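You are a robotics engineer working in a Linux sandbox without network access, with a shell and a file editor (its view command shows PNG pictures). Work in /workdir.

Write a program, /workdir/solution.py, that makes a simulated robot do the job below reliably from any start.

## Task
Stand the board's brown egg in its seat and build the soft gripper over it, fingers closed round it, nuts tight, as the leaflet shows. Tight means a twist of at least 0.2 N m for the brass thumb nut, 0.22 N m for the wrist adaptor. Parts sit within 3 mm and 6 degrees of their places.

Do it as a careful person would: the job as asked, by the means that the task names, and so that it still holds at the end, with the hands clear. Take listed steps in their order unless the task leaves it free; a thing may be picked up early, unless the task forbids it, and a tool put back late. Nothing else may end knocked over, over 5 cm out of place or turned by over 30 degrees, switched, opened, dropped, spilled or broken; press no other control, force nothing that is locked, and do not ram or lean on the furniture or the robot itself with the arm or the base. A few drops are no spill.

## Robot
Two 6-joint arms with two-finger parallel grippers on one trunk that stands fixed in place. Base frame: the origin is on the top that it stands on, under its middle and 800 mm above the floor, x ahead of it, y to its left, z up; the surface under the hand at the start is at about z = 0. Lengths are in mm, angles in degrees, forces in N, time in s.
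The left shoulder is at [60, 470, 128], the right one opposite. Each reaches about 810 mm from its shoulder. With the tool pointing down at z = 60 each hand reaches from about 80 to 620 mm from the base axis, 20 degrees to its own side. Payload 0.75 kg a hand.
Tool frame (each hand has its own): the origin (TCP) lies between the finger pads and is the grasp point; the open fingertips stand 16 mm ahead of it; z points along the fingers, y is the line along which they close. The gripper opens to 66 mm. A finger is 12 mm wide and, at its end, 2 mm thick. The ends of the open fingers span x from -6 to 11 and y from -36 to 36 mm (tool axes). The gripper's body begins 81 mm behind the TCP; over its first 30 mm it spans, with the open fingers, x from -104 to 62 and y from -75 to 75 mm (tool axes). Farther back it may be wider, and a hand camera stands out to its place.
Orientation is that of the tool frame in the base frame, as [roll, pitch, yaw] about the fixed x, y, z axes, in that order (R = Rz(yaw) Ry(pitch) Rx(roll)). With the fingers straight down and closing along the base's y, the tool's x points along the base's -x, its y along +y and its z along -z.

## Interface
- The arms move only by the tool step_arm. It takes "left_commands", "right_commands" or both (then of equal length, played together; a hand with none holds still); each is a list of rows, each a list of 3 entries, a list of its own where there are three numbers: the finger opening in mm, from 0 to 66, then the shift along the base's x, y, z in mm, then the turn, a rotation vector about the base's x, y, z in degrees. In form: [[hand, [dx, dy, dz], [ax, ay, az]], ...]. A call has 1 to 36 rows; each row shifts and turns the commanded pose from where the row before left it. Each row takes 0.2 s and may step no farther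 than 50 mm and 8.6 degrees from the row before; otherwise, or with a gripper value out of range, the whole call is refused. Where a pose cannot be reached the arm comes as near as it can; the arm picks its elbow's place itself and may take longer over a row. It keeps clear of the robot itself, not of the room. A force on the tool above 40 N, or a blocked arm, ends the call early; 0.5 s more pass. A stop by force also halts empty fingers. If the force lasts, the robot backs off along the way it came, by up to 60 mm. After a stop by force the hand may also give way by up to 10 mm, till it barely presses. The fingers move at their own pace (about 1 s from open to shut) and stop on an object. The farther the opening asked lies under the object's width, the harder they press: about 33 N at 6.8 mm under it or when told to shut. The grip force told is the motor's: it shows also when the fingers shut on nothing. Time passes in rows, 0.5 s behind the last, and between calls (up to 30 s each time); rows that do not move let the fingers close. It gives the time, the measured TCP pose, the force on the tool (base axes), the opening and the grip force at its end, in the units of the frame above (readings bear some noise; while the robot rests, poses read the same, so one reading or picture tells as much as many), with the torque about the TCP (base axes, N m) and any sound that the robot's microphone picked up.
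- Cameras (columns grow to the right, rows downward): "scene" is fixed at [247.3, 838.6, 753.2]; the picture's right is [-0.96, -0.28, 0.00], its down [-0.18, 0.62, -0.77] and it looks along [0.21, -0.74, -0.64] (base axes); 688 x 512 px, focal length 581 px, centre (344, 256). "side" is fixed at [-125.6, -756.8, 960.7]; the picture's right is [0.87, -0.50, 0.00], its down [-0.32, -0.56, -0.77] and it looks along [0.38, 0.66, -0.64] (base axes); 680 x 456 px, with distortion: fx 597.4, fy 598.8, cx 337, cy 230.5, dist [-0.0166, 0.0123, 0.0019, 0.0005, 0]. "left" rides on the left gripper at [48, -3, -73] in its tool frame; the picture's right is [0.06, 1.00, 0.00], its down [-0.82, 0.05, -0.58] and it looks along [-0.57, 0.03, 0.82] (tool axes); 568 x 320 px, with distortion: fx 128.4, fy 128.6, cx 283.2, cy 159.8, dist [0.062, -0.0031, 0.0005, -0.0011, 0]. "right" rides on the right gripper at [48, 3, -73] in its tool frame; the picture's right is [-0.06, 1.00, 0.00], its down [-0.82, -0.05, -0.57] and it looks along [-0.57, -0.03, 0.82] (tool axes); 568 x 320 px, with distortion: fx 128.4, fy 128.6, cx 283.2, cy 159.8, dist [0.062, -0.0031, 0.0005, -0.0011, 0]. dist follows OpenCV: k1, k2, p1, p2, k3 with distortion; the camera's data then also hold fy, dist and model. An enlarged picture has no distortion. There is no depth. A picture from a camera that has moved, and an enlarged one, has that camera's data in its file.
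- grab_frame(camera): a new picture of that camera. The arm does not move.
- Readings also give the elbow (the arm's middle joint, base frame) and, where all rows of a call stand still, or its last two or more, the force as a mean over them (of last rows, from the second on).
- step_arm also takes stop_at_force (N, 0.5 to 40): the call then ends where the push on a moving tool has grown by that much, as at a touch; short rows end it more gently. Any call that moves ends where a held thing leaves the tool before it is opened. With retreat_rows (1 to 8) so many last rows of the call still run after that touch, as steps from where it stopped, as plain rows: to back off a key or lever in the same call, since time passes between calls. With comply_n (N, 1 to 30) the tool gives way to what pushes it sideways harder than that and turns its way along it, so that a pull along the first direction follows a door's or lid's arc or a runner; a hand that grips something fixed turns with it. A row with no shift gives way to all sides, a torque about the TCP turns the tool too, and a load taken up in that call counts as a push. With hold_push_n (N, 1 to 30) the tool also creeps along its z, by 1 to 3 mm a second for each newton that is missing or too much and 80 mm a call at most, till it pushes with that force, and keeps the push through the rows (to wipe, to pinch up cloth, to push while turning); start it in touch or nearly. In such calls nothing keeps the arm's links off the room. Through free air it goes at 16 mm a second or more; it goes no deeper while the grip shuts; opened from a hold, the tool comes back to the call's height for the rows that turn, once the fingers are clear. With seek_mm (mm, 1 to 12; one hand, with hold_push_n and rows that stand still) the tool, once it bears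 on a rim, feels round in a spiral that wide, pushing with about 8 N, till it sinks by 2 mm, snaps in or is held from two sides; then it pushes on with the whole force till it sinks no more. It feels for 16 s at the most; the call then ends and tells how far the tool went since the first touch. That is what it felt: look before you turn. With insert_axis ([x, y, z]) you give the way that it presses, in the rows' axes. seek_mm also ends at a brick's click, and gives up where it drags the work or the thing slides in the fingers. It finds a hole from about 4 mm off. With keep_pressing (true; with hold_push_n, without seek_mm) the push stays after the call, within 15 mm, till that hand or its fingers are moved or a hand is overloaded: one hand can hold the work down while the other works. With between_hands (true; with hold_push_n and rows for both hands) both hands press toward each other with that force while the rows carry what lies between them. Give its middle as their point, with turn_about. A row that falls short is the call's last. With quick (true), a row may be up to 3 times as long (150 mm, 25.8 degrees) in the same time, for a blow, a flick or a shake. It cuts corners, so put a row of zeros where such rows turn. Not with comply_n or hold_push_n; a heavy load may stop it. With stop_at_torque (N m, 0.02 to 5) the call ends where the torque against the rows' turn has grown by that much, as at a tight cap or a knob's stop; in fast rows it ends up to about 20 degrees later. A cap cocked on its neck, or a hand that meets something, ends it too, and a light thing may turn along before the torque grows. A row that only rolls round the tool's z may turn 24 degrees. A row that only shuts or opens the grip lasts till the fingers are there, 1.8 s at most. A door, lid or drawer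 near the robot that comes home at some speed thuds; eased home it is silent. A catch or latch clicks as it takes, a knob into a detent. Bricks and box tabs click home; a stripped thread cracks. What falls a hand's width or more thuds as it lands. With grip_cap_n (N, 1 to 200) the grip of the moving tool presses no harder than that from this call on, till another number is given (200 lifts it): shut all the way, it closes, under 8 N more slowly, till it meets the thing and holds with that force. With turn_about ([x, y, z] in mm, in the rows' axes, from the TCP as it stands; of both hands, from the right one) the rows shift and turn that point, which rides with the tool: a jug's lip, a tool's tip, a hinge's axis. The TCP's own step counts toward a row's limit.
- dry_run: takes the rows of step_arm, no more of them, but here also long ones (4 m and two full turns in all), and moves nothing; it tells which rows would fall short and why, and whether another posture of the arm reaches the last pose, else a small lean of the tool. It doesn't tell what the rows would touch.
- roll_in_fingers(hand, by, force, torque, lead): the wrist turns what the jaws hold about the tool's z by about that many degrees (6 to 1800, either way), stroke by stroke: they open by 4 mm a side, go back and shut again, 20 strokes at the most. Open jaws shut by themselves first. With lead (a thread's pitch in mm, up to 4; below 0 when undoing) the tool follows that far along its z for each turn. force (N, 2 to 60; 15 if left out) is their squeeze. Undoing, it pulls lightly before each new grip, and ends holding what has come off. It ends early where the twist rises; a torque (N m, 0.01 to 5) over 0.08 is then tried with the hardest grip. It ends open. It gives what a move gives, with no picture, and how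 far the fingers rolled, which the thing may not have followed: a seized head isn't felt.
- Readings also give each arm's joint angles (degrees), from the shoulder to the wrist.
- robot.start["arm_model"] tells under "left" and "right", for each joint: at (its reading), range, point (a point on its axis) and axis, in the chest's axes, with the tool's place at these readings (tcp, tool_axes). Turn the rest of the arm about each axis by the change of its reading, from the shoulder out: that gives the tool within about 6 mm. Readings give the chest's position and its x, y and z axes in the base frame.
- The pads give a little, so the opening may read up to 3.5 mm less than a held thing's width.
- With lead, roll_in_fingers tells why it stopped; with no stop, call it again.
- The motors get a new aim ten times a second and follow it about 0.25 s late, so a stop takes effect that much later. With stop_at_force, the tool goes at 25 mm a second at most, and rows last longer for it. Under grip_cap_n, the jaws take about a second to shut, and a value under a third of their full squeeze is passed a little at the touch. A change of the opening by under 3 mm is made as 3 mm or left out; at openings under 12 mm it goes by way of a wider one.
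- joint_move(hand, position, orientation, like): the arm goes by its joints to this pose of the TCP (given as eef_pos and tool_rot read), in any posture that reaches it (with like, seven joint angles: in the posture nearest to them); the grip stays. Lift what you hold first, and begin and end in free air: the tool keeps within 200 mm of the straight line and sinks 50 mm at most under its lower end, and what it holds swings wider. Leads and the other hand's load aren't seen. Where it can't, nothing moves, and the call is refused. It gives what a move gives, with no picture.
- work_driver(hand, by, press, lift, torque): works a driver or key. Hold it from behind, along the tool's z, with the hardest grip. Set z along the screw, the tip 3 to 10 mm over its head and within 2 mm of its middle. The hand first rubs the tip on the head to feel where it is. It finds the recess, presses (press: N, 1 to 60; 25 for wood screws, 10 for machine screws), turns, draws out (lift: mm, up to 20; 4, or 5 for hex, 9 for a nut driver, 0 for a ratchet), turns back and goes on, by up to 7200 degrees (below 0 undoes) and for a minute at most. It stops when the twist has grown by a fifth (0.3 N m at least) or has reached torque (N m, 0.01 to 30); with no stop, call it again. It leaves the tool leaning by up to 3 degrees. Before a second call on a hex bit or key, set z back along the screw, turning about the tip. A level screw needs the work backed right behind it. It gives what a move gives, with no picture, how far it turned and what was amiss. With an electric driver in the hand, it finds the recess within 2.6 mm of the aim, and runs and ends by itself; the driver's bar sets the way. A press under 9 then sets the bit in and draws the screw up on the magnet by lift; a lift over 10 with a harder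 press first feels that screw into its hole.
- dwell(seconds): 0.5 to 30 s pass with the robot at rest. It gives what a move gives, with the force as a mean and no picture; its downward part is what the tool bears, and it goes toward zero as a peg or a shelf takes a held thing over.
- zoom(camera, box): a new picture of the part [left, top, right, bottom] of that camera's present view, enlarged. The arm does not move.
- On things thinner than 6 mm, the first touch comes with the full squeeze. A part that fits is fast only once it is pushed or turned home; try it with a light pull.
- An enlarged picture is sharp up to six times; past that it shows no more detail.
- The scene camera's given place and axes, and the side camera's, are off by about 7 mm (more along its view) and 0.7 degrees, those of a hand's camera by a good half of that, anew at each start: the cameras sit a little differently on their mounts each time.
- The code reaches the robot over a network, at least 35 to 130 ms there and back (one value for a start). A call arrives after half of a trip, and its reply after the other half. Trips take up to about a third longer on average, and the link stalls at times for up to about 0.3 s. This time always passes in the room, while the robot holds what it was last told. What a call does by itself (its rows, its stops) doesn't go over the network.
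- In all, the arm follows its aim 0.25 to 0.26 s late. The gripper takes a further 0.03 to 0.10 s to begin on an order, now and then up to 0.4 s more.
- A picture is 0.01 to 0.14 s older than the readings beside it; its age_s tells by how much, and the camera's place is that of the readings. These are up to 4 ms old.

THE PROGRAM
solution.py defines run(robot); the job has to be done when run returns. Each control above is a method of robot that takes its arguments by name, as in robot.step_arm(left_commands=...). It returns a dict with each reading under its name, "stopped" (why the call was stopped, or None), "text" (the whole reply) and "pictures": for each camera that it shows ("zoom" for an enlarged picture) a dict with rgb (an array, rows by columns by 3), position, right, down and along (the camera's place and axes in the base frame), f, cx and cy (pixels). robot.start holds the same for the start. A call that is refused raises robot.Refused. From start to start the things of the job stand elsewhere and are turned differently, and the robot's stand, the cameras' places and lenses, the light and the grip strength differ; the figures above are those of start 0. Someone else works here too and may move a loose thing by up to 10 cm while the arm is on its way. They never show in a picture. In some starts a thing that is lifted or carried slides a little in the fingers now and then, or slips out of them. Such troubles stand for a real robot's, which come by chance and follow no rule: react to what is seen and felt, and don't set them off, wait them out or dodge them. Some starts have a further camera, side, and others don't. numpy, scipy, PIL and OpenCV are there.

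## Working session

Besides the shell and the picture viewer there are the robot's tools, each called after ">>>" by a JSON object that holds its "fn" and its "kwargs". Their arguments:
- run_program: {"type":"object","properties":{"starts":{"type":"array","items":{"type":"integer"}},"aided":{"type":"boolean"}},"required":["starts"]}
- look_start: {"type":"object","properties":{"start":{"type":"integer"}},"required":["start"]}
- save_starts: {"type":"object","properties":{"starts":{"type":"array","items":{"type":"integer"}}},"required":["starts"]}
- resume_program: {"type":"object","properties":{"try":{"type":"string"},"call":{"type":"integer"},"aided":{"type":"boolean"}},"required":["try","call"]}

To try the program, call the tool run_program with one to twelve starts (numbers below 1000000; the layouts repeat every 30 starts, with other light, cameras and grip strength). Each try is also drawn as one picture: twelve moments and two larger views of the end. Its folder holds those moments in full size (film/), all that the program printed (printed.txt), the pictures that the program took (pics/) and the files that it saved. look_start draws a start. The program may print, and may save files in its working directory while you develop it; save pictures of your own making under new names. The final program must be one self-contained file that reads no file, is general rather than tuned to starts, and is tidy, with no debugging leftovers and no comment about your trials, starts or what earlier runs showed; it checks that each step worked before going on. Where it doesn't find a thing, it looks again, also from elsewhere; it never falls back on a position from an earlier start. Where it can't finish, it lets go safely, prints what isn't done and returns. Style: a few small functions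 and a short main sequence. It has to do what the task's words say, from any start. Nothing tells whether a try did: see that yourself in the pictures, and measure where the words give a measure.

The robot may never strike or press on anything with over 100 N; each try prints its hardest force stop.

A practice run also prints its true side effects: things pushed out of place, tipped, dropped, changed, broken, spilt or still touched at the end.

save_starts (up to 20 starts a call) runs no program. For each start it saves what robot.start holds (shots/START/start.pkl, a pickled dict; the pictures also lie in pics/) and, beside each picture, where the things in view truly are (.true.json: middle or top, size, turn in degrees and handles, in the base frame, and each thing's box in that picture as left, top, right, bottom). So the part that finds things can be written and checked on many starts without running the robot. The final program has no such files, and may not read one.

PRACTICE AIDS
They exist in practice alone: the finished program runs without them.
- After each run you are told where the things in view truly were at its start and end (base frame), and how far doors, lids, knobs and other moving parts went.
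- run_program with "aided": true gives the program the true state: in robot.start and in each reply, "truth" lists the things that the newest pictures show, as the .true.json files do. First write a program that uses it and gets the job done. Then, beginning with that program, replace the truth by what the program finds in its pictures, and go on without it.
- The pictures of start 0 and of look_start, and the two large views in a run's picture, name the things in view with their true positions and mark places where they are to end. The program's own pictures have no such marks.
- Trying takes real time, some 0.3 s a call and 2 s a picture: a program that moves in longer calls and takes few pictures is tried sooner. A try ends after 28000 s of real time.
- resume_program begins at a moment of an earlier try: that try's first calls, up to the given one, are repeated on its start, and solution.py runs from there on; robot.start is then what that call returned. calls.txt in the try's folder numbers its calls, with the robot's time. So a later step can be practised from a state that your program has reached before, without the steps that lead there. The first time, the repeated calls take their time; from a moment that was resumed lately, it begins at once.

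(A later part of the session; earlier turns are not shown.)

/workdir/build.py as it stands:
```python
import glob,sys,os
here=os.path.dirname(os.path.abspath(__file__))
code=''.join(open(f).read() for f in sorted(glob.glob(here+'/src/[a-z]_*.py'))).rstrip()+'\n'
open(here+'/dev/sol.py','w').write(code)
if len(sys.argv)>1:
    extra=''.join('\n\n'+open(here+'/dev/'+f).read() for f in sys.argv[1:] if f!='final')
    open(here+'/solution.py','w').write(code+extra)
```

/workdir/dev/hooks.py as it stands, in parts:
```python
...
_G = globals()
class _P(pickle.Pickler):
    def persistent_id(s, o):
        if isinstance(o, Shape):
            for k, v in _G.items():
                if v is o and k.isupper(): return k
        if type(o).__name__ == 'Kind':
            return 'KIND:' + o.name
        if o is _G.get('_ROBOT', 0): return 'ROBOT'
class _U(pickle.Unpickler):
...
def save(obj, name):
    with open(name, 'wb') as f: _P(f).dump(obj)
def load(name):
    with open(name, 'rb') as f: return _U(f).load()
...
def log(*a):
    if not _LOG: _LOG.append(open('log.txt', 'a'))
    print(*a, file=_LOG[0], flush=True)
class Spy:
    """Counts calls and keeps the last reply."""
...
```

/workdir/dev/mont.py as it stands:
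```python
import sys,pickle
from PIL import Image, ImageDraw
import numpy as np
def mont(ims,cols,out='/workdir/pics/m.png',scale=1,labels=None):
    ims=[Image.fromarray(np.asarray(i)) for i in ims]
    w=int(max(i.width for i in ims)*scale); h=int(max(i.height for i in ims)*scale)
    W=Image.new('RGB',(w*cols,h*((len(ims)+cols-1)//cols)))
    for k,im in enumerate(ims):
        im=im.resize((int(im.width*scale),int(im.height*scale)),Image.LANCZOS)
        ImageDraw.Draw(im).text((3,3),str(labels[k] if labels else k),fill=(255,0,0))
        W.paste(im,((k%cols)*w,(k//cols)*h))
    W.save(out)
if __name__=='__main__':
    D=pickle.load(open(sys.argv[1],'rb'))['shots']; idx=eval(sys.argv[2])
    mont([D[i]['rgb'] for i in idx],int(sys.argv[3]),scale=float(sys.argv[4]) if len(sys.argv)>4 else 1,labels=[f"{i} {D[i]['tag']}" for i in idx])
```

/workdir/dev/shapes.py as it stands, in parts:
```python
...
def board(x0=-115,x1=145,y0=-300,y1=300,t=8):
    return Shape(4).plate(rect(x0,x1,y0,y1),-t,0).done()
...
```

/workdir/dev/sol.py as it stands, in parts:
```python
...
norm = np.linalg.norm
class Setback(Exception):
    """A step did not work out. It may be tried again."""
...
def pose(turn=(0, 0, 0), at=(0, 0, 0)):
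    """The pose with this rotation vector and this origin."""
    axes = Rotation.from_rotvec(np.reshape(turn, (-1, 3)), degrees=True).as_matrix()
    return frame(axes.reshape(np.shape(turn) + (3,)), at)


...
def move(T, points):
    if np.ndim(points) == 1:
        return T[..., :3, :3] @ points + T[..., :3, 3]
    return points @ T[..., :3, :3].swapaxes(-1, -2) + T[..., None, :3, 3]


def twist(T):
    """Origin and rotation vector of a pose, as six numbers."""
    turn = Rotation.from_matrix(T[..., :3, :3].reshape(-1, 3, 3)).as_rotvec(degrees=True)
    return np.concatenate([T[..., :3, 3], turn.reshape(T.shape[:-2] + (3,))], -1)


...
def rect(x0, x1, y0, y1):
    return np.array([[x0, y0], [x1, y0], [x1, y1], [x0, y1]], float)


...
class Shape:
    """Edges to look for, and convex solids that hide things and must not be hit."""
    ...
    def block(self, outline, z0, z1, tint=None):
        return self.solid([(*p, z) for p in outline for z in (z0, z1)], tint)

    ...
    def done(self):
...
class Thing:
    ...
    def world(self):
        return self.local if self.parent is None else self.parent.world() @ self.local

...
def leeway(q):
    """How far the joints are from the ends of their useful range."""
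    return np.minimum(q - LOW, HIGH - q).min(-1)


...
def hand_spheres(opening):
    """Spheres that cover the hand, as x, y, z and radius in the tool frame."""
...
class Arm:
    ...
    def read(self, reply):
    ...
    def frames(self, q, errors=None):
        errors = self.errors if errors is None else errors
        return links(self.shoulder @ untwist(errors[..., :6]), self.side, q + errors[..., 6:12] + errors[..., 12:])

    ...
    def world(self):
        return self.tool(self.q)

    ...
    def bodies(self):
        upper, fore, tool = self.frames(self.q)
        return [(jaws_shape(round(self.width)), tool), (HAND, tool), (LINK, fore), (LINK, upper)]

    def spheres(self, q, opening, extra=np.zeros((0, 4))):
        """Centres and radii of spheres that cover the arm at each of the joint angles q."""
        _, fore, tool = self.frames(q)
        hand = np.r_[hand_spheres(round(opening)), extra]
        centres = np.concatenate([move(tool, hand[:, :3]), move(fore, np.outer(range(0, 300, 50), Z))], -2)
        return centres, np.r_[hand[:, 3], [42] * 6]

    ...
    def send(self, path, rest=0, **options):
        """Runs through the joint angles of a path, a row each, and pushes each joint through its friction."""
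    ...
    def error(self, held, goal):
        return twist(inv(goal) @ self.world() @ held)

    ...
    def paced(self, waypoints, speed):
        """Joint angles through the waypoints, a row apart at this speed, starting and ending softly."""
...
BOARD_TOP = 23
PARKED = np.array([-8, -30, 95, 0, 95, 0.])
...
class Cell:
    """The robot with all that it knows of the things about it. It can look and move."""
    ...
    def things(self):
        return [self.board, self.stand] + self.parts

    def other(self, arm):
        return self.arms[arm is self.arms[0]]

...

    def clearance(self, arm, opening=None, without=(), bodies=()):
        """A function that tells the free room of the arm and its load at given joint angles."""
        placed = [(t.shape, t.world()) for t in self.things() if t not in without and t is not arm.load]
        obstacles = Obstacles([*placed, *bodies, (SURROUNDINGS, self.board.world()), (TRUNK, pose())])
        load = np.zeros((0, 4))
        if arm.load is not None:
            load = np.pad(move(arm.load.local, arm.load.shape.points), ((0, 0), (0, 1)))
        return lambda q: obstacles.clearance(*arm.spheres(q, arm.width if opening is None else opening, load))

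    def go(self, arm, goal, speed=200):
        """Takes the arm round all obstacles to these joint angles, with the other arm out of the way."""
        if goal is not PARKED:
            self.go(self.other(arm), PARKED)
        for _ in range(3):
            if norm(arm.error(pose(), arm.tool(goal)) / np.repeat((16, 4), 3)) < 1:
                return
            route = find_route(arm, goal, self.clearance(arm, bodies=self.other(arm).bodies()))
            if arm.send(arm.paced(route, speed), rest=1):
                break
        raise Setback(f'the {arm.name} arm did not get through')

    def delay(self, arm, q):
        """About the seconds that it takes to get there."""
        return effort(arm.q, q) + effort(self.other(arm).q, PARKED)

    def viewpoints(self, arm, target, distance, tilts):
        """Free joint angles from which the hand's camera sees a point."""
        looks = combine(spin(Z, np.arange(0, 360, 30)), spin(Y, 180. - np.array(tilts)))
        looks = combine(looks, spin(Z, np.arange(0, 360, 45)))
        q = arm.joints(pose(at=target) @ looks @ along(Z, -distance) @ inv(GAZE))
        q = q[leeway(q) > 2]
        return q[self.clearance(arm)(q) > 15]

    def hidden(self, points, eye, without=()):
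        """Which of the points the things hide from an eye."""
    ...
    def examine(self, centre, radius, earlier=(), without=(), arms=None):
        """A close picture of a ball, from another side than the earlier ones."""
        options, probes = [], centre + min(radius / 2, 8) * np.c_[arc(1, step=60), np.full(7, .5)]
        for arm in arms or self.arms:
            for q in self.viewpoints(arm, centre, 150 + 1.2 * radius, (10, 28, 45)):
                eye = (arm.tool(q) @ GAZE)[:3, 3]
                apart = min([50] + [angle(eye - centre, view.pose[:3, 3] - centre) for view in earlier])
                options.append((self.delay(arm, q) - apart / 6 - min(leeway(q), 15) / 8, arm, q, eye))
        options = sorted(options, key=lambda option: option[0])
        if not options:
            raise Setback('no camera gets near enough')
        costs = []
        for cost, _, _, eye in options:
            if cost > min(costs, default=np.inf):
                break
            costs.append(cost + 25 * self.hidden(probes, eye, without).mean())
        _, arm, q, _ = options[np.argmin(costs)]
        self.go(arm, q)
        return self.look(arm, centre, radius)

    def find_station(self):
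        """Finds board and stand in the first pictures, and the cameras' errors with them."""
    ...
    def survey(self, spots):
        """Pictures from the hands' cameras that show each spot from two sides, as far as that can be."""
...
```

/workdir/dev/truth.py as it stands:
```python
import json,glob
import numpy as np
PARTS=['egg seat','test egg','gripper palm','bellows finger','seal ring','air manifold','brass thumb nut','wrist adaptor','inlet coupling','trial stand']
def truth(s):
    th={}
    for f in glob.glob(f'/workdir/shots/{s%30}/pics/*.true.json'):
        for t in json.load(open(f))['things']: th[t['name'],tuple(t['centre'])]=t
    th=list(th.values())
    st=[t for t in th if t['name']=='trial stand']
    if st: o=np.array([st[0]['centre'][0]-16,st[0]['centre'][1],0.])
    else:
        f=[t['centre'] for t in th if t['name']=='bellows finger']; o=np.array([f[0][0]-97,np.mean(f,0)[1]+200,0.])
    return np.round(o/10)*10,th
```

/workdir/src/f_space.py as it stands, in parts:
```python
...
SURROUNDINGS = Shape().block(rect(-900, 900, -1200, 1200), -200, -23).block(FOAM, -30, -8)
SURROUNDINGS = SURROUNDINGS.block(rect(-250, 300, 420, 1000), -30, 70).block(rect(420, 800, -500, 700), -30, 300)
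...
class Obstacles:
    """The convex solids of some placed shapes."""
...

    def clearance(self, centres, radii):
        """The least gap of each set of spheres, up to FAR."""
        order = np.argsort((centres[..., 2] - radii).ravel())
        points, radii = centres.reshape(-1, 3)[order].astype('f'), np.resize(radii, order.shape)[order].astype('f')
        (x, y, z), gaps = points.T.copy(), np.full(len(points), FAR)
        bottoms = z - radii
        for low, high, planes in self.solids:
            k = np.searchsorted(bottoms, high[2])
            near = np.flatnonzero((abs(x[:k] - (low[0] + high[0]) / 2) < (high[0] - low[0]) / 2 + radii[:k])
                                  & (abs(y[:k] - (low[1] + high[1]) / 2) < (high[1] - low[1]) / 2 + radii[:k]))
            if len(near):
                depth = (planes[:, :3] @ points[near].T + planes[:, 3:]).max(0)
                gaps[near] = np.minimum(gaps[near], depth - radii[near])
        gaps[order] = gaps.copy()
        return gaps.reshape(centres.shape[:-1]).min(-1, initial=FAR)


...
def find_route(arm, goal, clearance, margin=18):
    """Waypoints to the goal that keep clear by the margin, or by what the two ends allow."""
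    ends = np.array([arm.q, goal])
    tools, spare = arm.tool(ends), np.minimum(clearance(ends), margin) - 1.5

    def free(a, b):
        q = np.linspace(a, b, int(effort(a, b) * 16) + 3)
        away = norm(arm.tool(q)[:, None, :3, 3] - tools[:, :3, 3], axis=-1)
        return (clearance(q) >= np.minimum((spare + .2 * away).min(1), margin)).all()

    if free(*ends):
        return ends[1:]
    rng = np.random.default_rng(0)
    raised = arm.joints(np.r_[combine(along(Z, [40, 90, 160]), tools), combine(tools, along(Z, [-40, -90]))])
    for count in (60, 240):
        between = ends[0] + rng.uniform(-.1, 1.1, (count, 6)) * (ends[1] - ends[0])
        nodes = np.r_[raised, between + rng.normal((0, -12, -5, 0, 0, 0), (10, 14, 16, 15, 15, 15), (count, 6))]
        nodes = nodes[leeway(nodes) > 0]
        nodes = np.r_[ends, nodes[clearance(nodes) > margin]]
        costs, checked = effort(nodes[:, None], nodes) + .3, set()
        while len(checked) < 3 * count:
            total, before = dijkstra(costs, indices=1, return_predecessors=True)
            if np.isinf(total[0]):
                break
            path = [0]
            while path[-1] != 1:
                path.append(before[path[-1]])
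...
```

View /workdir/pics/m.png

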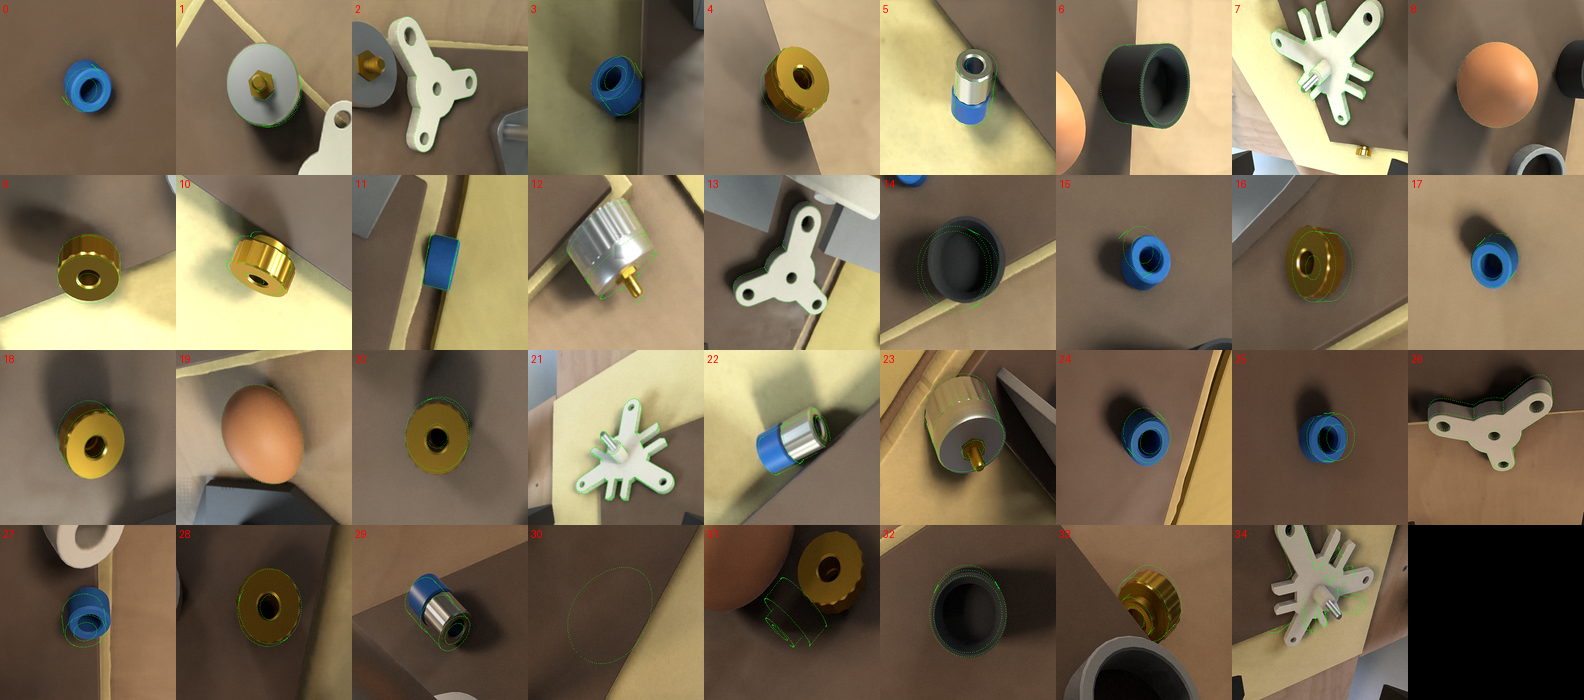

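```bash
cd /workdir/dev; export OMP_NUM_THREADS=1; sed -i "s/if o is _G.get('_ROBOT', 0)/if o is _G.get('_ROBOT', _P)/" hooks.py; python3 t17.py >/dev/null; python3 t18.py
```

```text
4 left [131. 112.  91.] [126. 108.  88.]
4 right [119.  98.  78.] [122. 101.  80.]
13 left [113.  96.  79.] [103.  88.  74.]
13 right [96. 98. 89.] [96. 98. 89.]
29 left [80. 62. 48.] [85. 67. 52.]
29 right [84. 64. 50.] [83. 63. 49.]
('None', 4)    [0.23 0.46 0.56 0.81 0.81] [-0.2  -0.19 -0.16 -0.15 -0.15] [-0.21 -0.2  -0.19 -0.17 -0.14]
('None', 13)   [0.19 0.45 0.67 0.82 0.87] [-0.2  -0.19 -0.18 -0.17 -0.16] [-0.23 -0.2  -0.18 -0.17 -0.14]
('black', 4)   [-2.   -1.27 -0.89 -0.59 -0.34] [-0.25 -0.2  -0.17 -0.15 -0.06] [-0.23 -0.18 -0.15 -0.13 -0.09]
('black', 13)  [-2.19 -1.56 -1.26 -0.74 -0.28] [-0.29 -0.21 -0.18 -0.15 -0.09] [-0.28 -0.21 -0.18 -0.15 -0.1 ]
('black', 29)  [-2.11 -1.54 -1.19 -0.67 -0.28] [-0.32 -0.23 -0.18 -0.14 -0.07] [-0.33 -0.23 -0.18 -0.14 -0.08]
('blue', 4)    [-2.02 -0.79 -0.43 -0.02  0.15] [-1.07 -0.94 -0.88 -0.8  -0.55] [-0.85 -0.73 -0.69 -0.66 -0.61]
('blue', 13)   [-1.67 -0.53 -0.19  0.09  0.36] [-1.07 -0.93 -0.86 -0.73 -0.5 ] [-1.01 -0.7  -0.65 -0.61 -0.5 ]
('blue', 29)   [-1.92 -0.69 -0.01  0.21  0.42] [-1.09 -0.93 -0.86 -0.73 -0.38] [-1.1  -0.73 -0.68 -0.65 -0.52]
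('board', 4)   [-0.66 -0.15  0.    0.18  0.8 ] [-0.17 -0.03 -0.    0.02  0.04] [-0.18 -0.03 -0.    0.02  0.04]
('board', 13)  [-0.66 -0.08  0.01  0.09  0.64] [-0.16 -0.04 -0.01  0.01  0.03] [-0.14 -0.05 -0.02  0.01  0.03]
('board', 29)  [-0.85 -0.17 -0.    0.16  0.48] [-0.16 -0.03 -0.    0.02  0.05] [-0.13 -0.04 -0.01  0.01  0.06]
('brass', 4)   [-1.61 -0.71 -0.33 -0.01  0.35] [-0.06  0.05  0.08  0.14  0.29] [0.35 0.7  0.85 0.96 1.28]
('brass', 13)  [-1.7  -0.73 -0.52 -0.3   0.27] [0.04 0.07 0.08 0.11 0.25] [0.48 0.82 0.88 0.93 1.17]
('brass', 29)  [-1.45 -0.77 -0.58 -0.11  0.33] [0.   0.07 0.1  0.18 0.31] [0.06 0.78 0.99 1.12 1.53]
('foam', 4)    [-0.36  0.44  0.68  0.74  0.77] [-0.15 -0.15 -0.13 -0.11 -0.08] [-0.12  0.01  0.11  0.14  0.18]
('foam', 13)   [-0.12  0.49  0.65  0.73  0.8 ] [-0.15 -0.12 -0.11 -0.1  -0.07] [-0.1   0.07  0.12  0.14  0.17]
('foam', 29)   [-0.72  0.21  0.57  0.72  0.88] [-0.14 -0.11 -0.09 -0.07 -0.05] [-0.12  0.1   0.15  0.19  0.22]
('metal', 4)   [-0.38 -0.01  0.27  0.44  0.61] [-0.27 -0.2  -0.19 -0.11 -0.02] [-0.25 -0.18 -0.16 -0.04  0.05]
('metal', 13)  [-0.38  0.06  0.26  0.59  0.9 ] [-0.21 -0.18 -0.15 -0.08 -0.03] [-0.21 -0.18 -0.12  0.03  0.17]
('metal', 29)  [-0.53  0.05  0.17  0.44  0.73] [-0.22 -0.19 -0.17 -0.09 -0.02] [-0.2  -0.18 -0.15 -0.01  0.23]
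('shell', 4)   [-0.2   0.03  0.3   0.42  0.5 ] [0.12 0.18 0.21 0.24 0.26] [0.11 0.15 0.21 0.25 0.27]
('shell', 13)  [-0.45 -0.    0.23  0.4   0.49] [0.14 0.18 0.2  0.23 0.27] [0.07 0.15 0.19 0.23 0.27]
('table', 4)   [-0.57  0.44  0.51  0.6   0.68] [-0.11 -0.04 -0.03 -0.02 -0.01] [-0.04  0.01  0.04  0.06  0.07]
('table', 13)  [-0.61  0.37  0.44  0.49  0.58] [-0.14 -0.03 -0.01 -0.    0.07] [-0.12  0.02  0.05  0.07  0.1 ]
('table', 29)  [-0.33  0.38  0.45  0.53  0.66] [-0.13 -0.03 -0.    0.01  0.03] [-0.08  0.02  0.05  0.07  0.09]
('white', 4)   [0.06 0.63 0.72 0.78 0.81] [-0.18 -0.18 -0.16 -0.15 -0.13] [-0.2  -0.12 -0.1  -0.09 -0.04]
('white', 13)  [-0.32  0.72  0.77  0.82  0.87] [-0.17 -0.16 -0.15 -0.14 -0.13] [-0.15 -0.13 -0.1  -0.09 -0.05]
('white', 29)  [-0.16  0.51  0.85  0.87  0.91] [-0.16 -0.15 -0.14 -0.13 -0.09] [-0.12 -0.09 -0.08 -0.07 -0.  ]
```

View /workdir/pics/m.png

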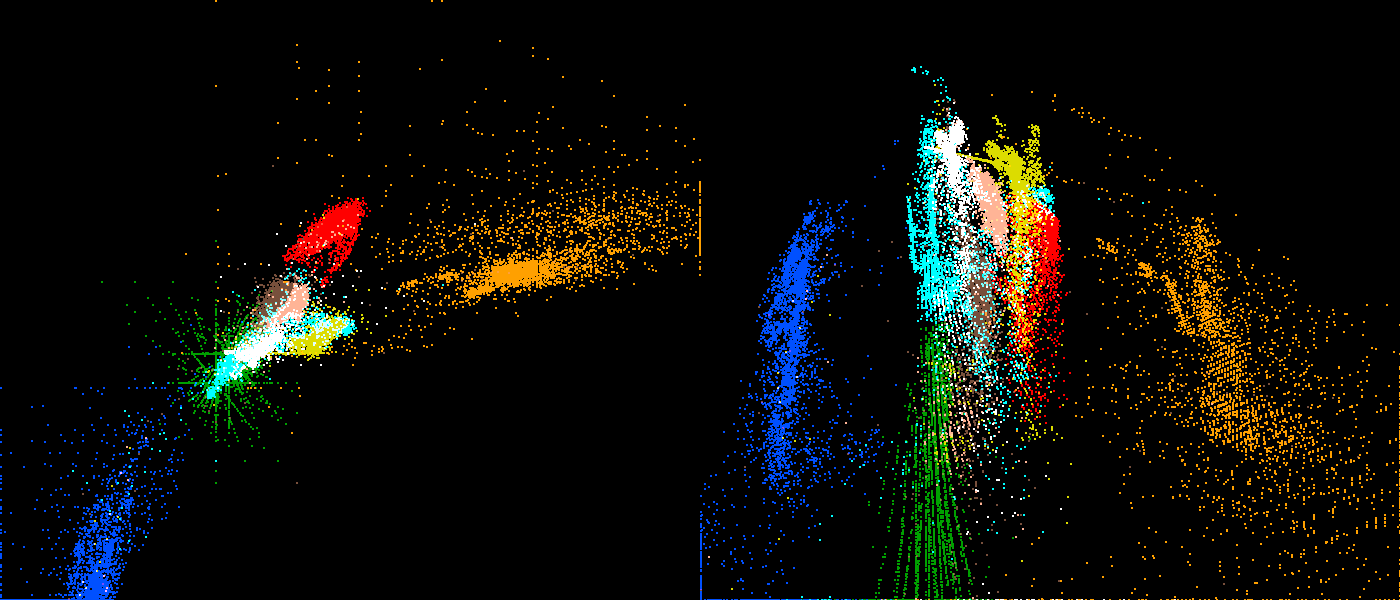

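```bash
cd /workdir; export OMP_NUM_THREADS=1; python3 - <<'E'
p='src/f_space.py'; s=open(p).read()
s=s.replace('''TRUNK = ''','''CEILING = Shape().block(rect(-320, 320, -420, 420), -30, 48).done()
TRUNK = ''')
s=s.replace('''    """Waypoints to the goal that keep clear by the margin, or by what the two ends allow."""''','''    """Waypoints to the goal that keep clear by the margin, or by what the two ends allow.

    The clearance is twofold: from what is known to be there, and from the layer in which loose things lie.
    """''')
s=s.replace('''        away = norm(arm.tool(q)[:, None, :3, 3] - tools[:, :3, 3], axis=-1)
        return (clearance(q) >= np.minimum((spare + .2 * away).min(1), margin)).all()''','''        away = norm(arm.tool(q)[:, None, :3, 3] - tools[:, :3, 3], axis=-1, keepdims=True)
        return (clearance(q) >= np.minimum((spare + away * (.12, .45)).min(1), margin)).all()''')
s=s.replace("nodes[clearance(nodes) > margin]","nodes[clearance(nodes).min(1) > 0]")
open(p,'w').write(s)
p='src/g_cell.py'; s=open(p).read()
a=s.index("    def clearance(self"); b=s.index("    def delay(")
s=s[:a]+'''    def clearance(self, arm, opening=None, without=(), bodies=()):
        """A function that tells the free room of the arm and its load at given joint angles."""
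        placed = [(t.shape, t.world()) for t in self.things() if t not in without and t is not arm.load]
        obstacles = Obstacles([*placed, *bodies, (SURROUNDINGS, self.board.world()), (TRUNK, pose())])
        return lambda q: obstacles.clearance(*arm.spheres(q, opening))

    def airspace(self, arm):
        """Like clearance, with the other arm as well, and with the height over the loose things beside it."""
        near, low = self.clearance(arm, bodies=self.other(arm).bodies()), Obstacles([(CEILING, self.board.world())])
        return lambda q: np.stack([near(q), low.clearance(*arm.spheres(q))], -1)

    def go(self, arm, goal, speed=200):
        """Takes the arm round all obstacles to these joint angles, with the other arm out of the way."""
        if goal is not PARKED:
            self.go(self.other(arm), PARKED)
        for _ in range(3):
            if norm(arm.error(pose(), arm.tool(goal)) / np.repeat((16, 4), 3)) < 1:
                return
            if arm.send(arm.paced(find_route(arm, goal, self.airspace(arm)), speed), rest=1):
                break
        raise Setback(f'the {arm.name} arm did not get through')

'''+s[b:]
s=s.replace('''        q = q[leeway(q) > 2]
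        return q[self.clearance(arm)(q) > 15]''','''        q = q[leeway(q) > 2]
        q = q[self.clearance(arm)(q) > 20]
        centres, radii = arm.spheres(q)
        return q[(centres[..., 2] - radii).min(1) > BOARD_TOP + 70]''')
s=s.replace("150 + 1.2 * radius, (10, 28, 45)","175 + radius, (10, 25, 40)")
open(p,'w').write(s)
p='src/e_arm.py'; s=open(p).read()
s=s.replace('''    def spheres(self, q, opening, extra=np.zeros((0, 4))):
        """Centres and radii of spheres that cover the arm at each of the joint angles q."""
        _, fore, tool = self.frames(q)
        hand = np.r_[hand_spheres(round(opening)), extra]
''','''    def spheres(self, q, opening=None):
        """Centres and radii of spheres that cover the arm and its load at each of the joint angles q."""
        _, fore, tool = self.frames(q)
        hand = hand_spheres(round(self.width if opening is None else opening))
        if self.load is not None:
            hand = np.r_[hand, np.pad(move(self.load.local, self.load.shape.points), ((0, 0), (0, 1)))]
''')
open(p,'w').write(s)
E
cat > dev/r_survey.py <<'E'
def run(robot):
    robot = _G['_ROBOT'] = Spy(robot)
    c = Cell(robot); c.find_station()
    spots = np.stack(np.meshgrid(np.arange(-290, 220, 30), np.arange(-360, 340, 30), 5), -1).reshape(-1, 3)
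    for a in c.arms: c.go(a, PARKED)
    views = c.survey(move(c.board.world(), spots))
    log(len(views), 'cpu', _time.process_time(), robot.time, [a.errors for a in c.arms], twist(c.board.world()))
    save((c, views), 'survey.pkl')
E
python3 build.py hooks.py r_survey.py; cd dev; cat > t19.py <<'E'
from sol import *
exec(open('hooks.py').read())
c,views=load('../runs/021_start4/survey.pkl')
a=c.arms[0]; print(a.q); print(find_route(a,PARKED,c.airspace(a))); print(len(c.viewpoints(a,np.array([300,200,30.]),210,(10,25,40))))
E
python3 t19.py
```

```text
[ 53.7   6.5  67.4  11.  115.8  56.3]
[[ -8. -30.  95.   0.  95.   0.]]
199
```

>>> {"fn": "run_program", "kwargs": {"starts": [2,3,6,9,16,19,24,27]}}

```text
start 2: the program ran to its end; ended at 64 s after 38 calls; force stops 0; side effects: none; picture: runs/022_start2/film.png
truly, at the start (base frame, mm): egg seat middle [343.0, 213.0, 37.0], turned 69.0 degrees; test egg middle [280.0, 208.0, 53.0], turned -90.0 degrees; gripper palm middle [483.0, 190.0, 52.0], turned 140.0 degrees; bellows finger middle [457.0, -194.0, 109.0], turned 0.0 degrees; seal ring middle [514.0, -186.0, 23.0], turned -37.0 degrees; bellows finger middle [457.0, -250.0, 109.0], turned 0.0 degrees; seal ring middle [397.0, -331.0, 28.0], turned -132.0 degrees; bellows finger middle [457.0, -306.0, 109.0], turned 0.0 degrees; seal ring middle [349.0, -184.0, 28.0], turned 4.0 degrees; air manifold middle [259.0, -206.0, 29.0], turned -90.0 degrees; brass thumb nut middle [275.0, -21.0, 30.0], turned 77.0 degrees; brass thumb nut middle [343.0, 150.0, 30.0], turned -90.0 degrees; brass thumb nut middle [267.0, 72.0, 30.0], turned 37.0 degrees; wrist adaptor middle [315.0, -340.0, 45.0], turned 14.0 degrees; inlet coupling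 middle [349.0, 56.0, 30.0], turned 166.0 degrees; trial stand middle [376.0, -50.0, 110.0], turned -90.0 degrees
truly, at the end (base frame, mm): egg seat middle [343.0, 213.0, 37.0], turned 69.0 degrees; test egg middle [280.0, 208.0, 53.0], turned -90.0 degrees; gripper palm middle [483.0, 190.0, 52.0], turned 140.0 degrees; bellows finger middle [457.0, -194.0, 109.0], turned 0.0 degrees; seal ring middle [514.0, -186.0, 23.0], turned -37.0 degrees; bellows finger middle [457.0, -250.0, 109.0], turned 0.0 degrees; seal ring middle [397.0, -331.0, 28.0], turned -132.0 degrees; bellows finger middle [457.0, -306.0, 109.0], turned 0.0 degrees; seal ring middle [349.0, -184.0, 28.0], turned 4.0 degrees; air manifold middle [259.0, -206.0, 29.0], turned -90.0 degrees; brass thumb nut middle [275.0, -21.0, 30.0], turned 77.0 degrees; brass thumb nut middle [343.0, 150.0, 30.0], turned -90.0 degrees; brass thumb nut middle [267.0, 72.0, 30.0], turned 37.0 degrees; wrist adaptor middle [315.0, -340.0, 45.0], turned 14.0 degrees; inlet coupling middle [349.0, 56.0, 30.0], turned 166.0 degrees; egg middle [299.0, 308.0, 34.0], turned -167.0 degrees

start 3: the program ran to its end; ended at 60 s after 35 calls; force stops 0; side effects: none; picture: runs/022_start3/film.png
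truly, at the start (base frame, mm): egg seat middle [218.0, 192.0, 37.0], turned 23.0 degrees; test egg middle [507.0, 23.0, 34.0], turned -105.0 degrees; gripper palm middle [455.0, 263.0, 52.0], turned -69.0 degrees; bellows finger middle [407.0, -144.0, 109.0], turned 0.0 degrees; seal ring middle [383.0, -317.0, 12.0], turned -2.0 degrees; bellows finger middle [407.0, -200.0, 109.0], turned 0.0 degrees; seal ring middle [421.0, -77.0, 28.0], turned -175.0 degrees; bellows finger middle [406.0, -256.0, 109.0], turned 0.0 degrees; seal ring middle [451.0, -166.0, 28.0], turned -118.0 degrees; air manifold middle [226.0, -167.0, 29.0], turned 174.0 degrees; brass thumb nut middle [443.0, 137.0, 30.0], turned -21.0 degrees; brass thumb nut middle [310.0, 210.0, 30.0], turned 41.0 degrees; brass thumb nut middle [289.0, 261.0, 30.0], turned -99.0 degrees; wrist adaptor middle [336.0, -118.0, 45.0], turned -74.0 degrees; inlet coupling middle [198.0, 18.0, 30.0], turned -141.0 degrees; trial stand middle [326.0, 0.0, 110.0], turned -90.0 degrees
truly, at the end (base frame, mm): egg seat middle [218.0, 192.0, 37.0], turned 23.0 degrees; test egg middle [507.0, 23.0, 34.0], turned -105.0 degrees; gripper palm middle [455.0, 263.0, 52.0], turned -69.0 degrees; bellows finger middle [407.0, -144.0, 109.0], turned 0.0 degrees; seal ring middle [383.0, -317.0, 12.0], turned -2.0 degrees; bellows finger middle [407.0, -200.0, 109.0], turned 0.0 degrees; seal ring middle [421.0, -77.0, 28.0], turned -175.0 degrees; bellows finger middle [406.0, -256.0, 109.0], turned 0.0 degrees; seal ring middle [451.0, -166.0, 28.0], turned -118.0 degrees; air manifold middle [226.0, -167.0, 29.0], turned 174.0 degrees; brass thumb nut middle [443.0, 137.0, 30.0], turned -21.0 degrees; brass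 thumb nut middle [310.0, 210.0, 30.0], turned 41.0 degrees; brass thumb nut middle [289.0, 261.0, 30.0], turned -99.0 degrees; wrist adaptor middle [336.0, -118.0, 45.0], turned -74.0 degrees; inlet coupling middle [198.0, 18.0, 30.0], turned -141.0 degrees; trial stand middle [326.0, 0.0, 110.0], turned -90.0 degrees

start 6: the program ran to its end; ended at 51 s after 33 calls; force stops 0; side effects: none; picture: runs/022_start6/film.png
truly, at the start (base frame, mm): egg seat middle [253.0, 105.0, 37.0], turned -151.0 degrees; test egg middle [299.0, 216.0, 51.0], turned -108.0 degrees; gripper palm middle [468.0, 254.0, 52.0], turned 93.0 degrees; bellows finger middle [457.0, -94.0, 109.0], turned 0.0 degrees; seal ring middle [502.0, -163.0, 28.0], turned -45.0 degrees; bellows finger middle [457.0, -150.0, 109.0], turned 0.0 degrees; seal ring middle [327.0, -61.0, 28.0], turned -150.0 degrees; bellows finger middle [457.0, -206.0, 109.0], turned 0.0 degrees; seal ring middle [519.0, 28.0, 21.0], turned -90.0 degrees; air manifold middle [227.0, -86.0, 21.0], turned -116.0 degrees; brass thumb nut middle [359.0, 182.0, 30.0], turned -44.0 degrees; brass thumb nut middle [355.0, 263.0, 30.0], turned -68.0 degrees; brass thumb nut middle [391.0, -85.0, 30.0], turned -168.0 degrees; wrist adaptor middle [353.0, -234.0, 45.0], turned -75.0 degrees; inlet coupling middle [424.0, 360.0, 26.0], turned 60.0 degrees; trial stand middle [376.0, 50.0, 110.0], turned -90.0 degrees
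truly, at the end (base frame, mm): egg seat middle [253.0, 105.0, 37.0], turned -151.0 degrees; test egg middle [299.0, 216.0, 51.0], turned -108.0 degrees; gripper palm middle [468.0, 254.0, 52.0], turned 93.0 degrees; bellows finger middle [457.0, -94.0, 109.0], turned 0.0 degrees; seal ring middle [502.0, -163.0, 28.0], turned -45.0 degrees; bellows finger middle [457.0, -150.0, 109.0], turned 0.0 degrees; seal ring middle [327.0, -61.0, 28.0], turned -150.0 degrees; bellows finger middle [457.0, -206.0, 109.0], turned 0.0 degrees; seal ring middle [519.0, 28.0, 21.0], turned -90.0 degrees; air manifold middle [227.0, -86.0, 21.0], turned -116.0 degrees; brass thumb nut middle [359.0, 182.0, 30.0], turned -44.0 degrees; brass thumb nut middle [355.0, 263.0, 30.0], turned -68.0 degrees; brass thumb nut middle [391.0, -85.0, 30.0], turned -168.0 degrees; wrist adaptor middle [353.0, -234.0, 45.0], turned -75.0 degrees; inlet coupling middle [424.0, 360.0, 26.0], turned 60.0 degrees; trial stand middle [376.0, 50.0, 110.0], turned -90.0 degrees
truly, parts that move: left soft finger tip turns from 0 (shut) to 40 (open) degrees: -0 at the start, -0 to -0 on the way, -0 at the end

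start 9: the program ran to its end; ended at 62 s after 39 calls; force stops 0; side effects: none; picture: runs/022_start9/film.png
truly, at the start (base frame, mm): egg seat middle [497.0, -14.0, 37.0], turned -13.0 degrees; test egg middle [247.0, -4.0, 51.0], turned -173.0 degrees; gripper palm middle [458.0, 209.0, 52.0], turned 72.0 degrees; bellows finger middle [457.0, -144.0, 109.0], turned 0.0 degrees; seal ring middle [337.0, -318.0, 10.0], turned 58.0 degrees; bellows finger middle [457.0, -200.0, 109.0], turned 0.0 degrees; seal ring middle [414.0, -319.0, 10.0], turned -153.0 degrees; bellows finger middle [456.0, -256.0, 109.0], turned 0.0 degrees; seal ring middle [367.0, -256.0, 28.0], turned -93.0 degrees; air manifold middle [252.0, -162.0, 29.0], turned -37.0 degrees; brass thumb nut middle [262.0, -69.0, 30.0], turned -102.0 degrees; brass thumb nut middle [211.0, 76.0, 8.0], turned -6.0 degrees; brass thumb nut middle [263.0, 131.0, 30.0], turned -98.0 degrees; wrist adaptor middle [287.0, -287.0, 45.0], turned 71.0 degrees; inlet coupling middle [324.0, 131.0, 30.0], turned 154.0 degrees; trial stand middle [376.0, 0.0, 110.0], turned -90.0 degrees
truly, at the end (base frame, mm): egg seat middle [497.0, -14.0, 37.0], turned -13.0 degrees; test egg middle [247.0, -4.0, 51.0], turned -173.0 degrees; gripper palm middle [458.0, 209.0, 52.0], turned 72.0 degrees; bellows finger middle [457.0, -144.0, 109.0], turned 0.0 degrees; seal ring middle [337.0, -318.0, 10.0], turned 58.0 degrees; bellows finger middle [457.0, -200.0, 109.0], turned 0.0 degrees; seal ring middle [414.0, -319.0, 10.0], turned -153.0 degrees; bellows finger middle [456.0, -256.0, 109.0], turned 0.0 degrees; seal ring middle [367.0, -256.0, 28.0], turned -93.0 degrees; air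 manifold middle [252.0, -162.0, 29.0], turned -37.0 degrees; brass thumb nut middle [262.0, -69.0, 30.0], turned -102.0 degrees; brass thumb nut middle [211.0, 76.0, 8.0], turned -6.0 degrees; brass thumb nut middle [263.0, 131.0, 30.0], turned -98.0 degrees; wrist adaptor middle [287.0, -287.0, 45.0], turned 71.0 degrees; inlet coupling middle [324.0, 131.0, 30.0], turned 154.0 degrees; egg middle [299.0, 358.0, 34.0], turned -167.0 degrees
truly, parts that move: left soft finger tip turns from 0 (shut) to 40 (open) degrees: -0 at the start, -0 to -0 on the way, -0 at the end

start 16: the program ran to its end; ended at 44 s after 32 calls; force stops 0; side effects: none; picture: runs/022_start16/film.png
truly, at the start (base frame, mm): egg seat middle [258.0, 254.0, 37.0], turned 134.0 degrees; test egg middle [217.0, 111.0, 51.0], turned -9.0 degrees; gripper palm middle [398.0, 250.0, 52.0], turned -90.0 degrees; bellows finger middle [407.0, -94.0, 109.0], turned 0.0 degrees; seal ring middle [463.0, -95.0, 23.0], turned -53.0 degrees; bellows finger middle [407.0, -150.0, 109.0], turned 0.0 degrees; seal ring middle [154.0, -240.0, 7.0], turned 41.0 degrees; bellows finger middle [407.0, -206.0, 109.0], turned 0.0 degrees; seal ring middle [357.0, -219.0, 28.0], turned -179.0 degrees; air manifold middle [212.0, -110.0, 29.0], turned -5.0 degrees; brass thumb nut middle [196.0, 343.0, 30.0], turned -177.0 degrees; brass thumb nut middle [445.0, 94.0, 30.0], turned -130.0 degrees; brass thumb nut middle [430.0, -24.0, 30.0], turned -4.0 degrees; wrist adaptor middle [254.0, -203.0, 45.0], turned -31.0 degrees; inlet coupling middle [379.0, 348.0, 31.0], turned -110.0 degrees; trial stand middle [326.0, 50.0, 110.0], turned -90.0 degrees
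truly, at the end (base frame, mm): egg seat middle [258.0, 254.0, 37.0], turned 134.0 degrees; test egg middle [217.0, 111.0, 51.0], turned -9.0 degrees; gripper palm middle [398.0, 250.0, 52.0], turned -90.0 degrees; bellows finger middle [407.0, -94.0, 109.0], turned 0.0 degrees; seal ring middle [463.0, -95.0, 23.0], turned -53.0 degrees; bellows finger middle [407.0, -150.0, 109.0], turned 0.0 degrees; seal ring middle [154.0, -240.0, 7.0], turned 41.0 degrees; bellows finger middle [407.0, -206.0, 109.0], turned 0.0 degrees; seal ring middle [357.0, -219.0, 28.0], turned -179.0 degrees; air manifold middle [212.0, -110.0, 29.0], turned -5.0 degrees; brass thumb nut middle [196.0, 343.0, 30.0], turned -177.0 degrees; brass thumb nut middle [445.0, 94.0, 30.0], turned -130.0 degrees; brass thumb nut middle [430.0, -24.0, 30.0], turned -4.0 degrees; wrist adaptor middle [254.0, -203.0, 45.0], turned -31.0 degrees; inlet coupling middle [379.0, 348.0, 31.0], turned -110.0 degrees; trial stand middle [326.0, 50.0, 110.0], turned -90.0 degrees
truly, parts that move: left soft finger upper link turns from 0 (shut) to 40 (open) degrees: -0.1 at the start, -0.1 to -0.1 on the way, -0.1 at the end; air pump switch slides from 0 (shut) to 16 (open) mm: 0 at the start, 0 to 0 on the way, 0 at the end

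start 19: the program ran to its end; ended at 56 s after 33 calls; force stops 0; side effects: none; picture: runs/022_start19/film.png
truly, at the start (base frame, mm): egg seat middle [489.0, 38.0, 37.0], turned 1.0 degrees; test egg middle [280.0, 208.0, 53.0], turned -90.0 degrees; gripper palm middle [469.0, 190.0, 52.0], turned 34.0 degrees; bellows finger middle [457.0, -194.0, 109.0], turned 0.0 degrees; seal ring middle [257.0, -161.0, 28.0], turned -40.0 degrees; bellows finger middle [457.0, -250.0, 109.0], turned 0.0 degrees; seal ring middle [255.0, -37.0, 28.0], turned -141.0 degrees; bellows finger middle [457.0, -306.0, 109.0], turned 0.0 degrees; seal ring middle [502.0, -93.0, 28.0], turned -103.0 degrees; air manifold middle [271.0, -261.0, 29.0], turned -154.0 degrees; brass thumb nut middle [252.0, 49.0, 30.0], turned -58.0 degrees; brass thumb nut middle [340.0, 174.0, 30.0], turned 71.0 degrees; brass thumb nut middle [252.0, -90.0, 30.0], turned -40.0 degrees; wrist adaptor middle [484.0, -390.0, 26.0], turned 0.0 degrees; inlet coupling middle [343.0, 216.0, 31.0], turned -130.0 degrees; trial stand middle [376.0, -50.0, 110.0], turned -90.0 degrees
truly, at the end (base frame, mm): egg seat middle [489.0, 38.0, 37.0], turned 1.0 degrees; test egg middle [280.0, 208.0, 53.0], turned -90.0 degrees; gripper palm middle [469.0, 190.0, 52.0], turned 34.0 degrees; bellows finger middle [457.0, -194.0, 109.0], turned 0.0 degrees; seal ring middle [257.0, -161.0, 28.0], turned -40.0 degrees; bellows finger middle [457.0, -250.0, 109.0], turned 0.0 degrees; seal ring middle [255.0, -37.0, 28.0], turned -141.0 degrees; bellows finger middle [457.0, -306.0, 109.0], turned 0.0 degrees; seal ring middle [502.0, -93.0, 28.0], turned -103.0 degrees; air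 manifold middle [271.0, -261.0, 29.0], turned -154.0 degrees; brass thumb nut middle [252.0, 49.0, 30.0], turned -58.0 degrees; brass thumb nut middle [340.0, 174.0, 30.0], turned 71.0 degrees; brass thumb nut middle [252.0, -90.0, 30.0], turned -40.0 degrees; wrist adaptor middle [484.0, -390.0, 26.0], turned 0.0 degrees; inlet coupling middle [343.0, 216.0, 31.0], turned -130.0 degrees; trial stand middle [376.0, -50.0, 110.0], turned -90.0 degrees

start 24: the program ran to its end; ended at 56 s after 33 calls; force stops 0; side effects: none; picture: runs/022_start24/film.png
truly, at the start (base frame, mm): egg seat middle [280.0, 175.0, 37.0], turned -90.0 degrees; test egg middle [280.0, 308.0, 53.0], turned -90.0 degrees; gripper palm middle [470.0, 228.0, 52.0], turned 94.0 degrees; bellows finger middle [457.0, -94.0, 109.0], turned 0.0 degrees; seal ring middle [496.0, -191.0, 28.0], turned -147.0 degrees; bellows finger middle [457.0, -150.0, 109.0], turned 0.0 degrees; seal ring middle [412.0, -174.0, 28.0], turned -116.0 degrees; bellows finger middle [457.0, -206.0, 109.0], turned 0.0 degrees; seal ring middle [365.0, -240.0, 28.0], turned -53.0 degrees; air manifold middle [280.0, -115.0, 29.0], turned -90.0 degrees; brass thumb nut middle [190.0, 70.0, 8.0], turned -33.0 degrees; brass thumb nut middle [363.0, 299.0, 30.0], turned -106.0 degrees; brass thumb nut middle [411.0, -114.0, 30.0], turned -178.0 degrees; wrist adaptor middle [260.0, -236.0, 45.0], turned 62.0 degrees; inlet coupling middle [192.0, 17.0, 7.0], turned 87.0 degrees; trial stand middle [376.0, 50.0, 110.0], turned -90.0 degrees
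truly, at the end (base frame, mm): egg seat middle [280.0, 175.0, 37.0], turned -90.0 degrees; test egg middle [280.0, 308.0, 53.0], turned -90.0 degrees; gripper palm middle [470.0, 228.0, 52.0], turned 94.0 degrees; bellows finger middle [457.0, -94.0, 109.0], turned 0.0 degrees; seal ring middle [496.0, -191.0, 28.0], turned -147.0 degrees; bellows finger middle [457.0, -150.0, 109.0], turned 0.0 degrees; seal ring middle [412.0, -174.0, 28.0], turned -116.0 degrees; bellows finger middle [457.0, -206.0, 109.0], turned 0.0 degrees; seal ring middle [365.0, -240.0, 28.0], turned -53.0 degrees; air manifold middle [280.0, -115.0, 29.0], turned -90.0 degrees; brass thumb nut middle [190.0, 70.0, 8.0], turned -33.0 degrees; brass thumb nut middle [363.0, 299.0, 30.0], turned -106.0 degrees; brass thumb nut middle [411.0, -114.0, 30.0], turned -178.0 degrees; wrist adaptor middle [260.0, -236.0, 45.0], turned 62.0 degrees; inlet coupling middle [192.0, 17.0, 7.0], turned 87.0 degrees; trial stand middle [376.0, 50.0, 110.0], turned -90.0 degrees
truly, parts that move: left soft finger tip turns from 0 (shut) to 40 (open) degrees: -0 at the start, -0 to -0 on the way, -0 at the end

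start 27: the program ran to its end; ended at 54 s after 36 calls; force stops 0; side effects: none; picture: runs/022_start27/film.png
truly, at the start (base frame, mm): egg seat middle [202.0, 247.0, 37.0], turned 148.0 degrees; test egg middle [514.0, 130.0, 33.0], turned 46.0 degrees; gripper palm middle [412.0, 287.0, 52.0], turned -14.0 degrees; bellows finger middle [407.0, -94.0, 109.0], turned 0.0 degrees; seal ring middle [463.0, 80.0, 19.0], turned -22.0 degrees; bellows finger middle [407.0, -150.0, 109.0], turned 0.0 degrees; seal ring middle [320.0, -123.0, 28.0], turned -90.0 degrees; bellows finger middle [407.0, -206.0, 109.0], turned 0.0 degrees; seal ring middle [467.0, -200.0, 21.0], turned -90.0 degrees; air manifold middle [230.0, -115.0, 29.0], turned -90.0 degrees; brass thumb nut middle [267.0, 335.0, 30.0], turned 136.0 degrees; brass thumb nut middle [156.0, 78.0, 8.0], turned -170.0 degrees; brass thumb nut middle [323.0, -69.0, 30.0], turned -167.0 degrees; wrist adaptor middle [163.0, -6.0, 21.0], turned 92.0 degrees; inlet coupling middle [292.0, 221.0, 30.0], turned 116.0 degrees; trial stand middle [326.0, 50.0, 110.0], turned -90.0 degrees
truly, at the end (base frame, mm): egg seat middle [202.0, 247.0, 37.0], turned 148.0 degrees; test egg middle [514.0, 130.0, 33.0], turned 46.0 degrees; gripper palm middle [412.0, 287.0, 52.0], turned -14.0 degrees; bellows finger middle [407.0, -94.0, 109.0], turned 0.0 degrees; seal ring middle [463.0, 80.0, 19.0], turned -22.0 degrees; bellows finger middle [407.0, -150.0, 109.0], turned 0.0 degrees; seal ring middle [320.0, -123.0, 28.0], turned -90.0 degrees; bellows finger middle [407.0, -206.0, 109.0], turned 0.0 degrees; seal ring middle [467.0, -200.0, 21.0], turned -90.0 degrees; air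 manifold middle [230.0, -115.0, 29.0], turned -90.0 degrees; brass thumb nut middle [267.0, 335.0, 30.0], turned 136.0 degrees; brass thumb nut middle [156.0, 78.0, 8.0], turned -170.0 degrees; brass thumb nut middle [323.0, -69.0, 30.0], turned -167.0 degrees; wrist adaptor middle [163.0, -6.0, 21.0], turned 92.0 degrees; inlet coupling middle [292.0, 221.0, 30.0], turned 116.0 degrees; egg middle [249.0, 408.0, 34.0], turned -167.0 degrees
truly, parts that move: left soft finger tip turns from 0 (shut) to 40 (open) degrees: -0 at the start, -0 to -0 on the way, -0 at the end
```

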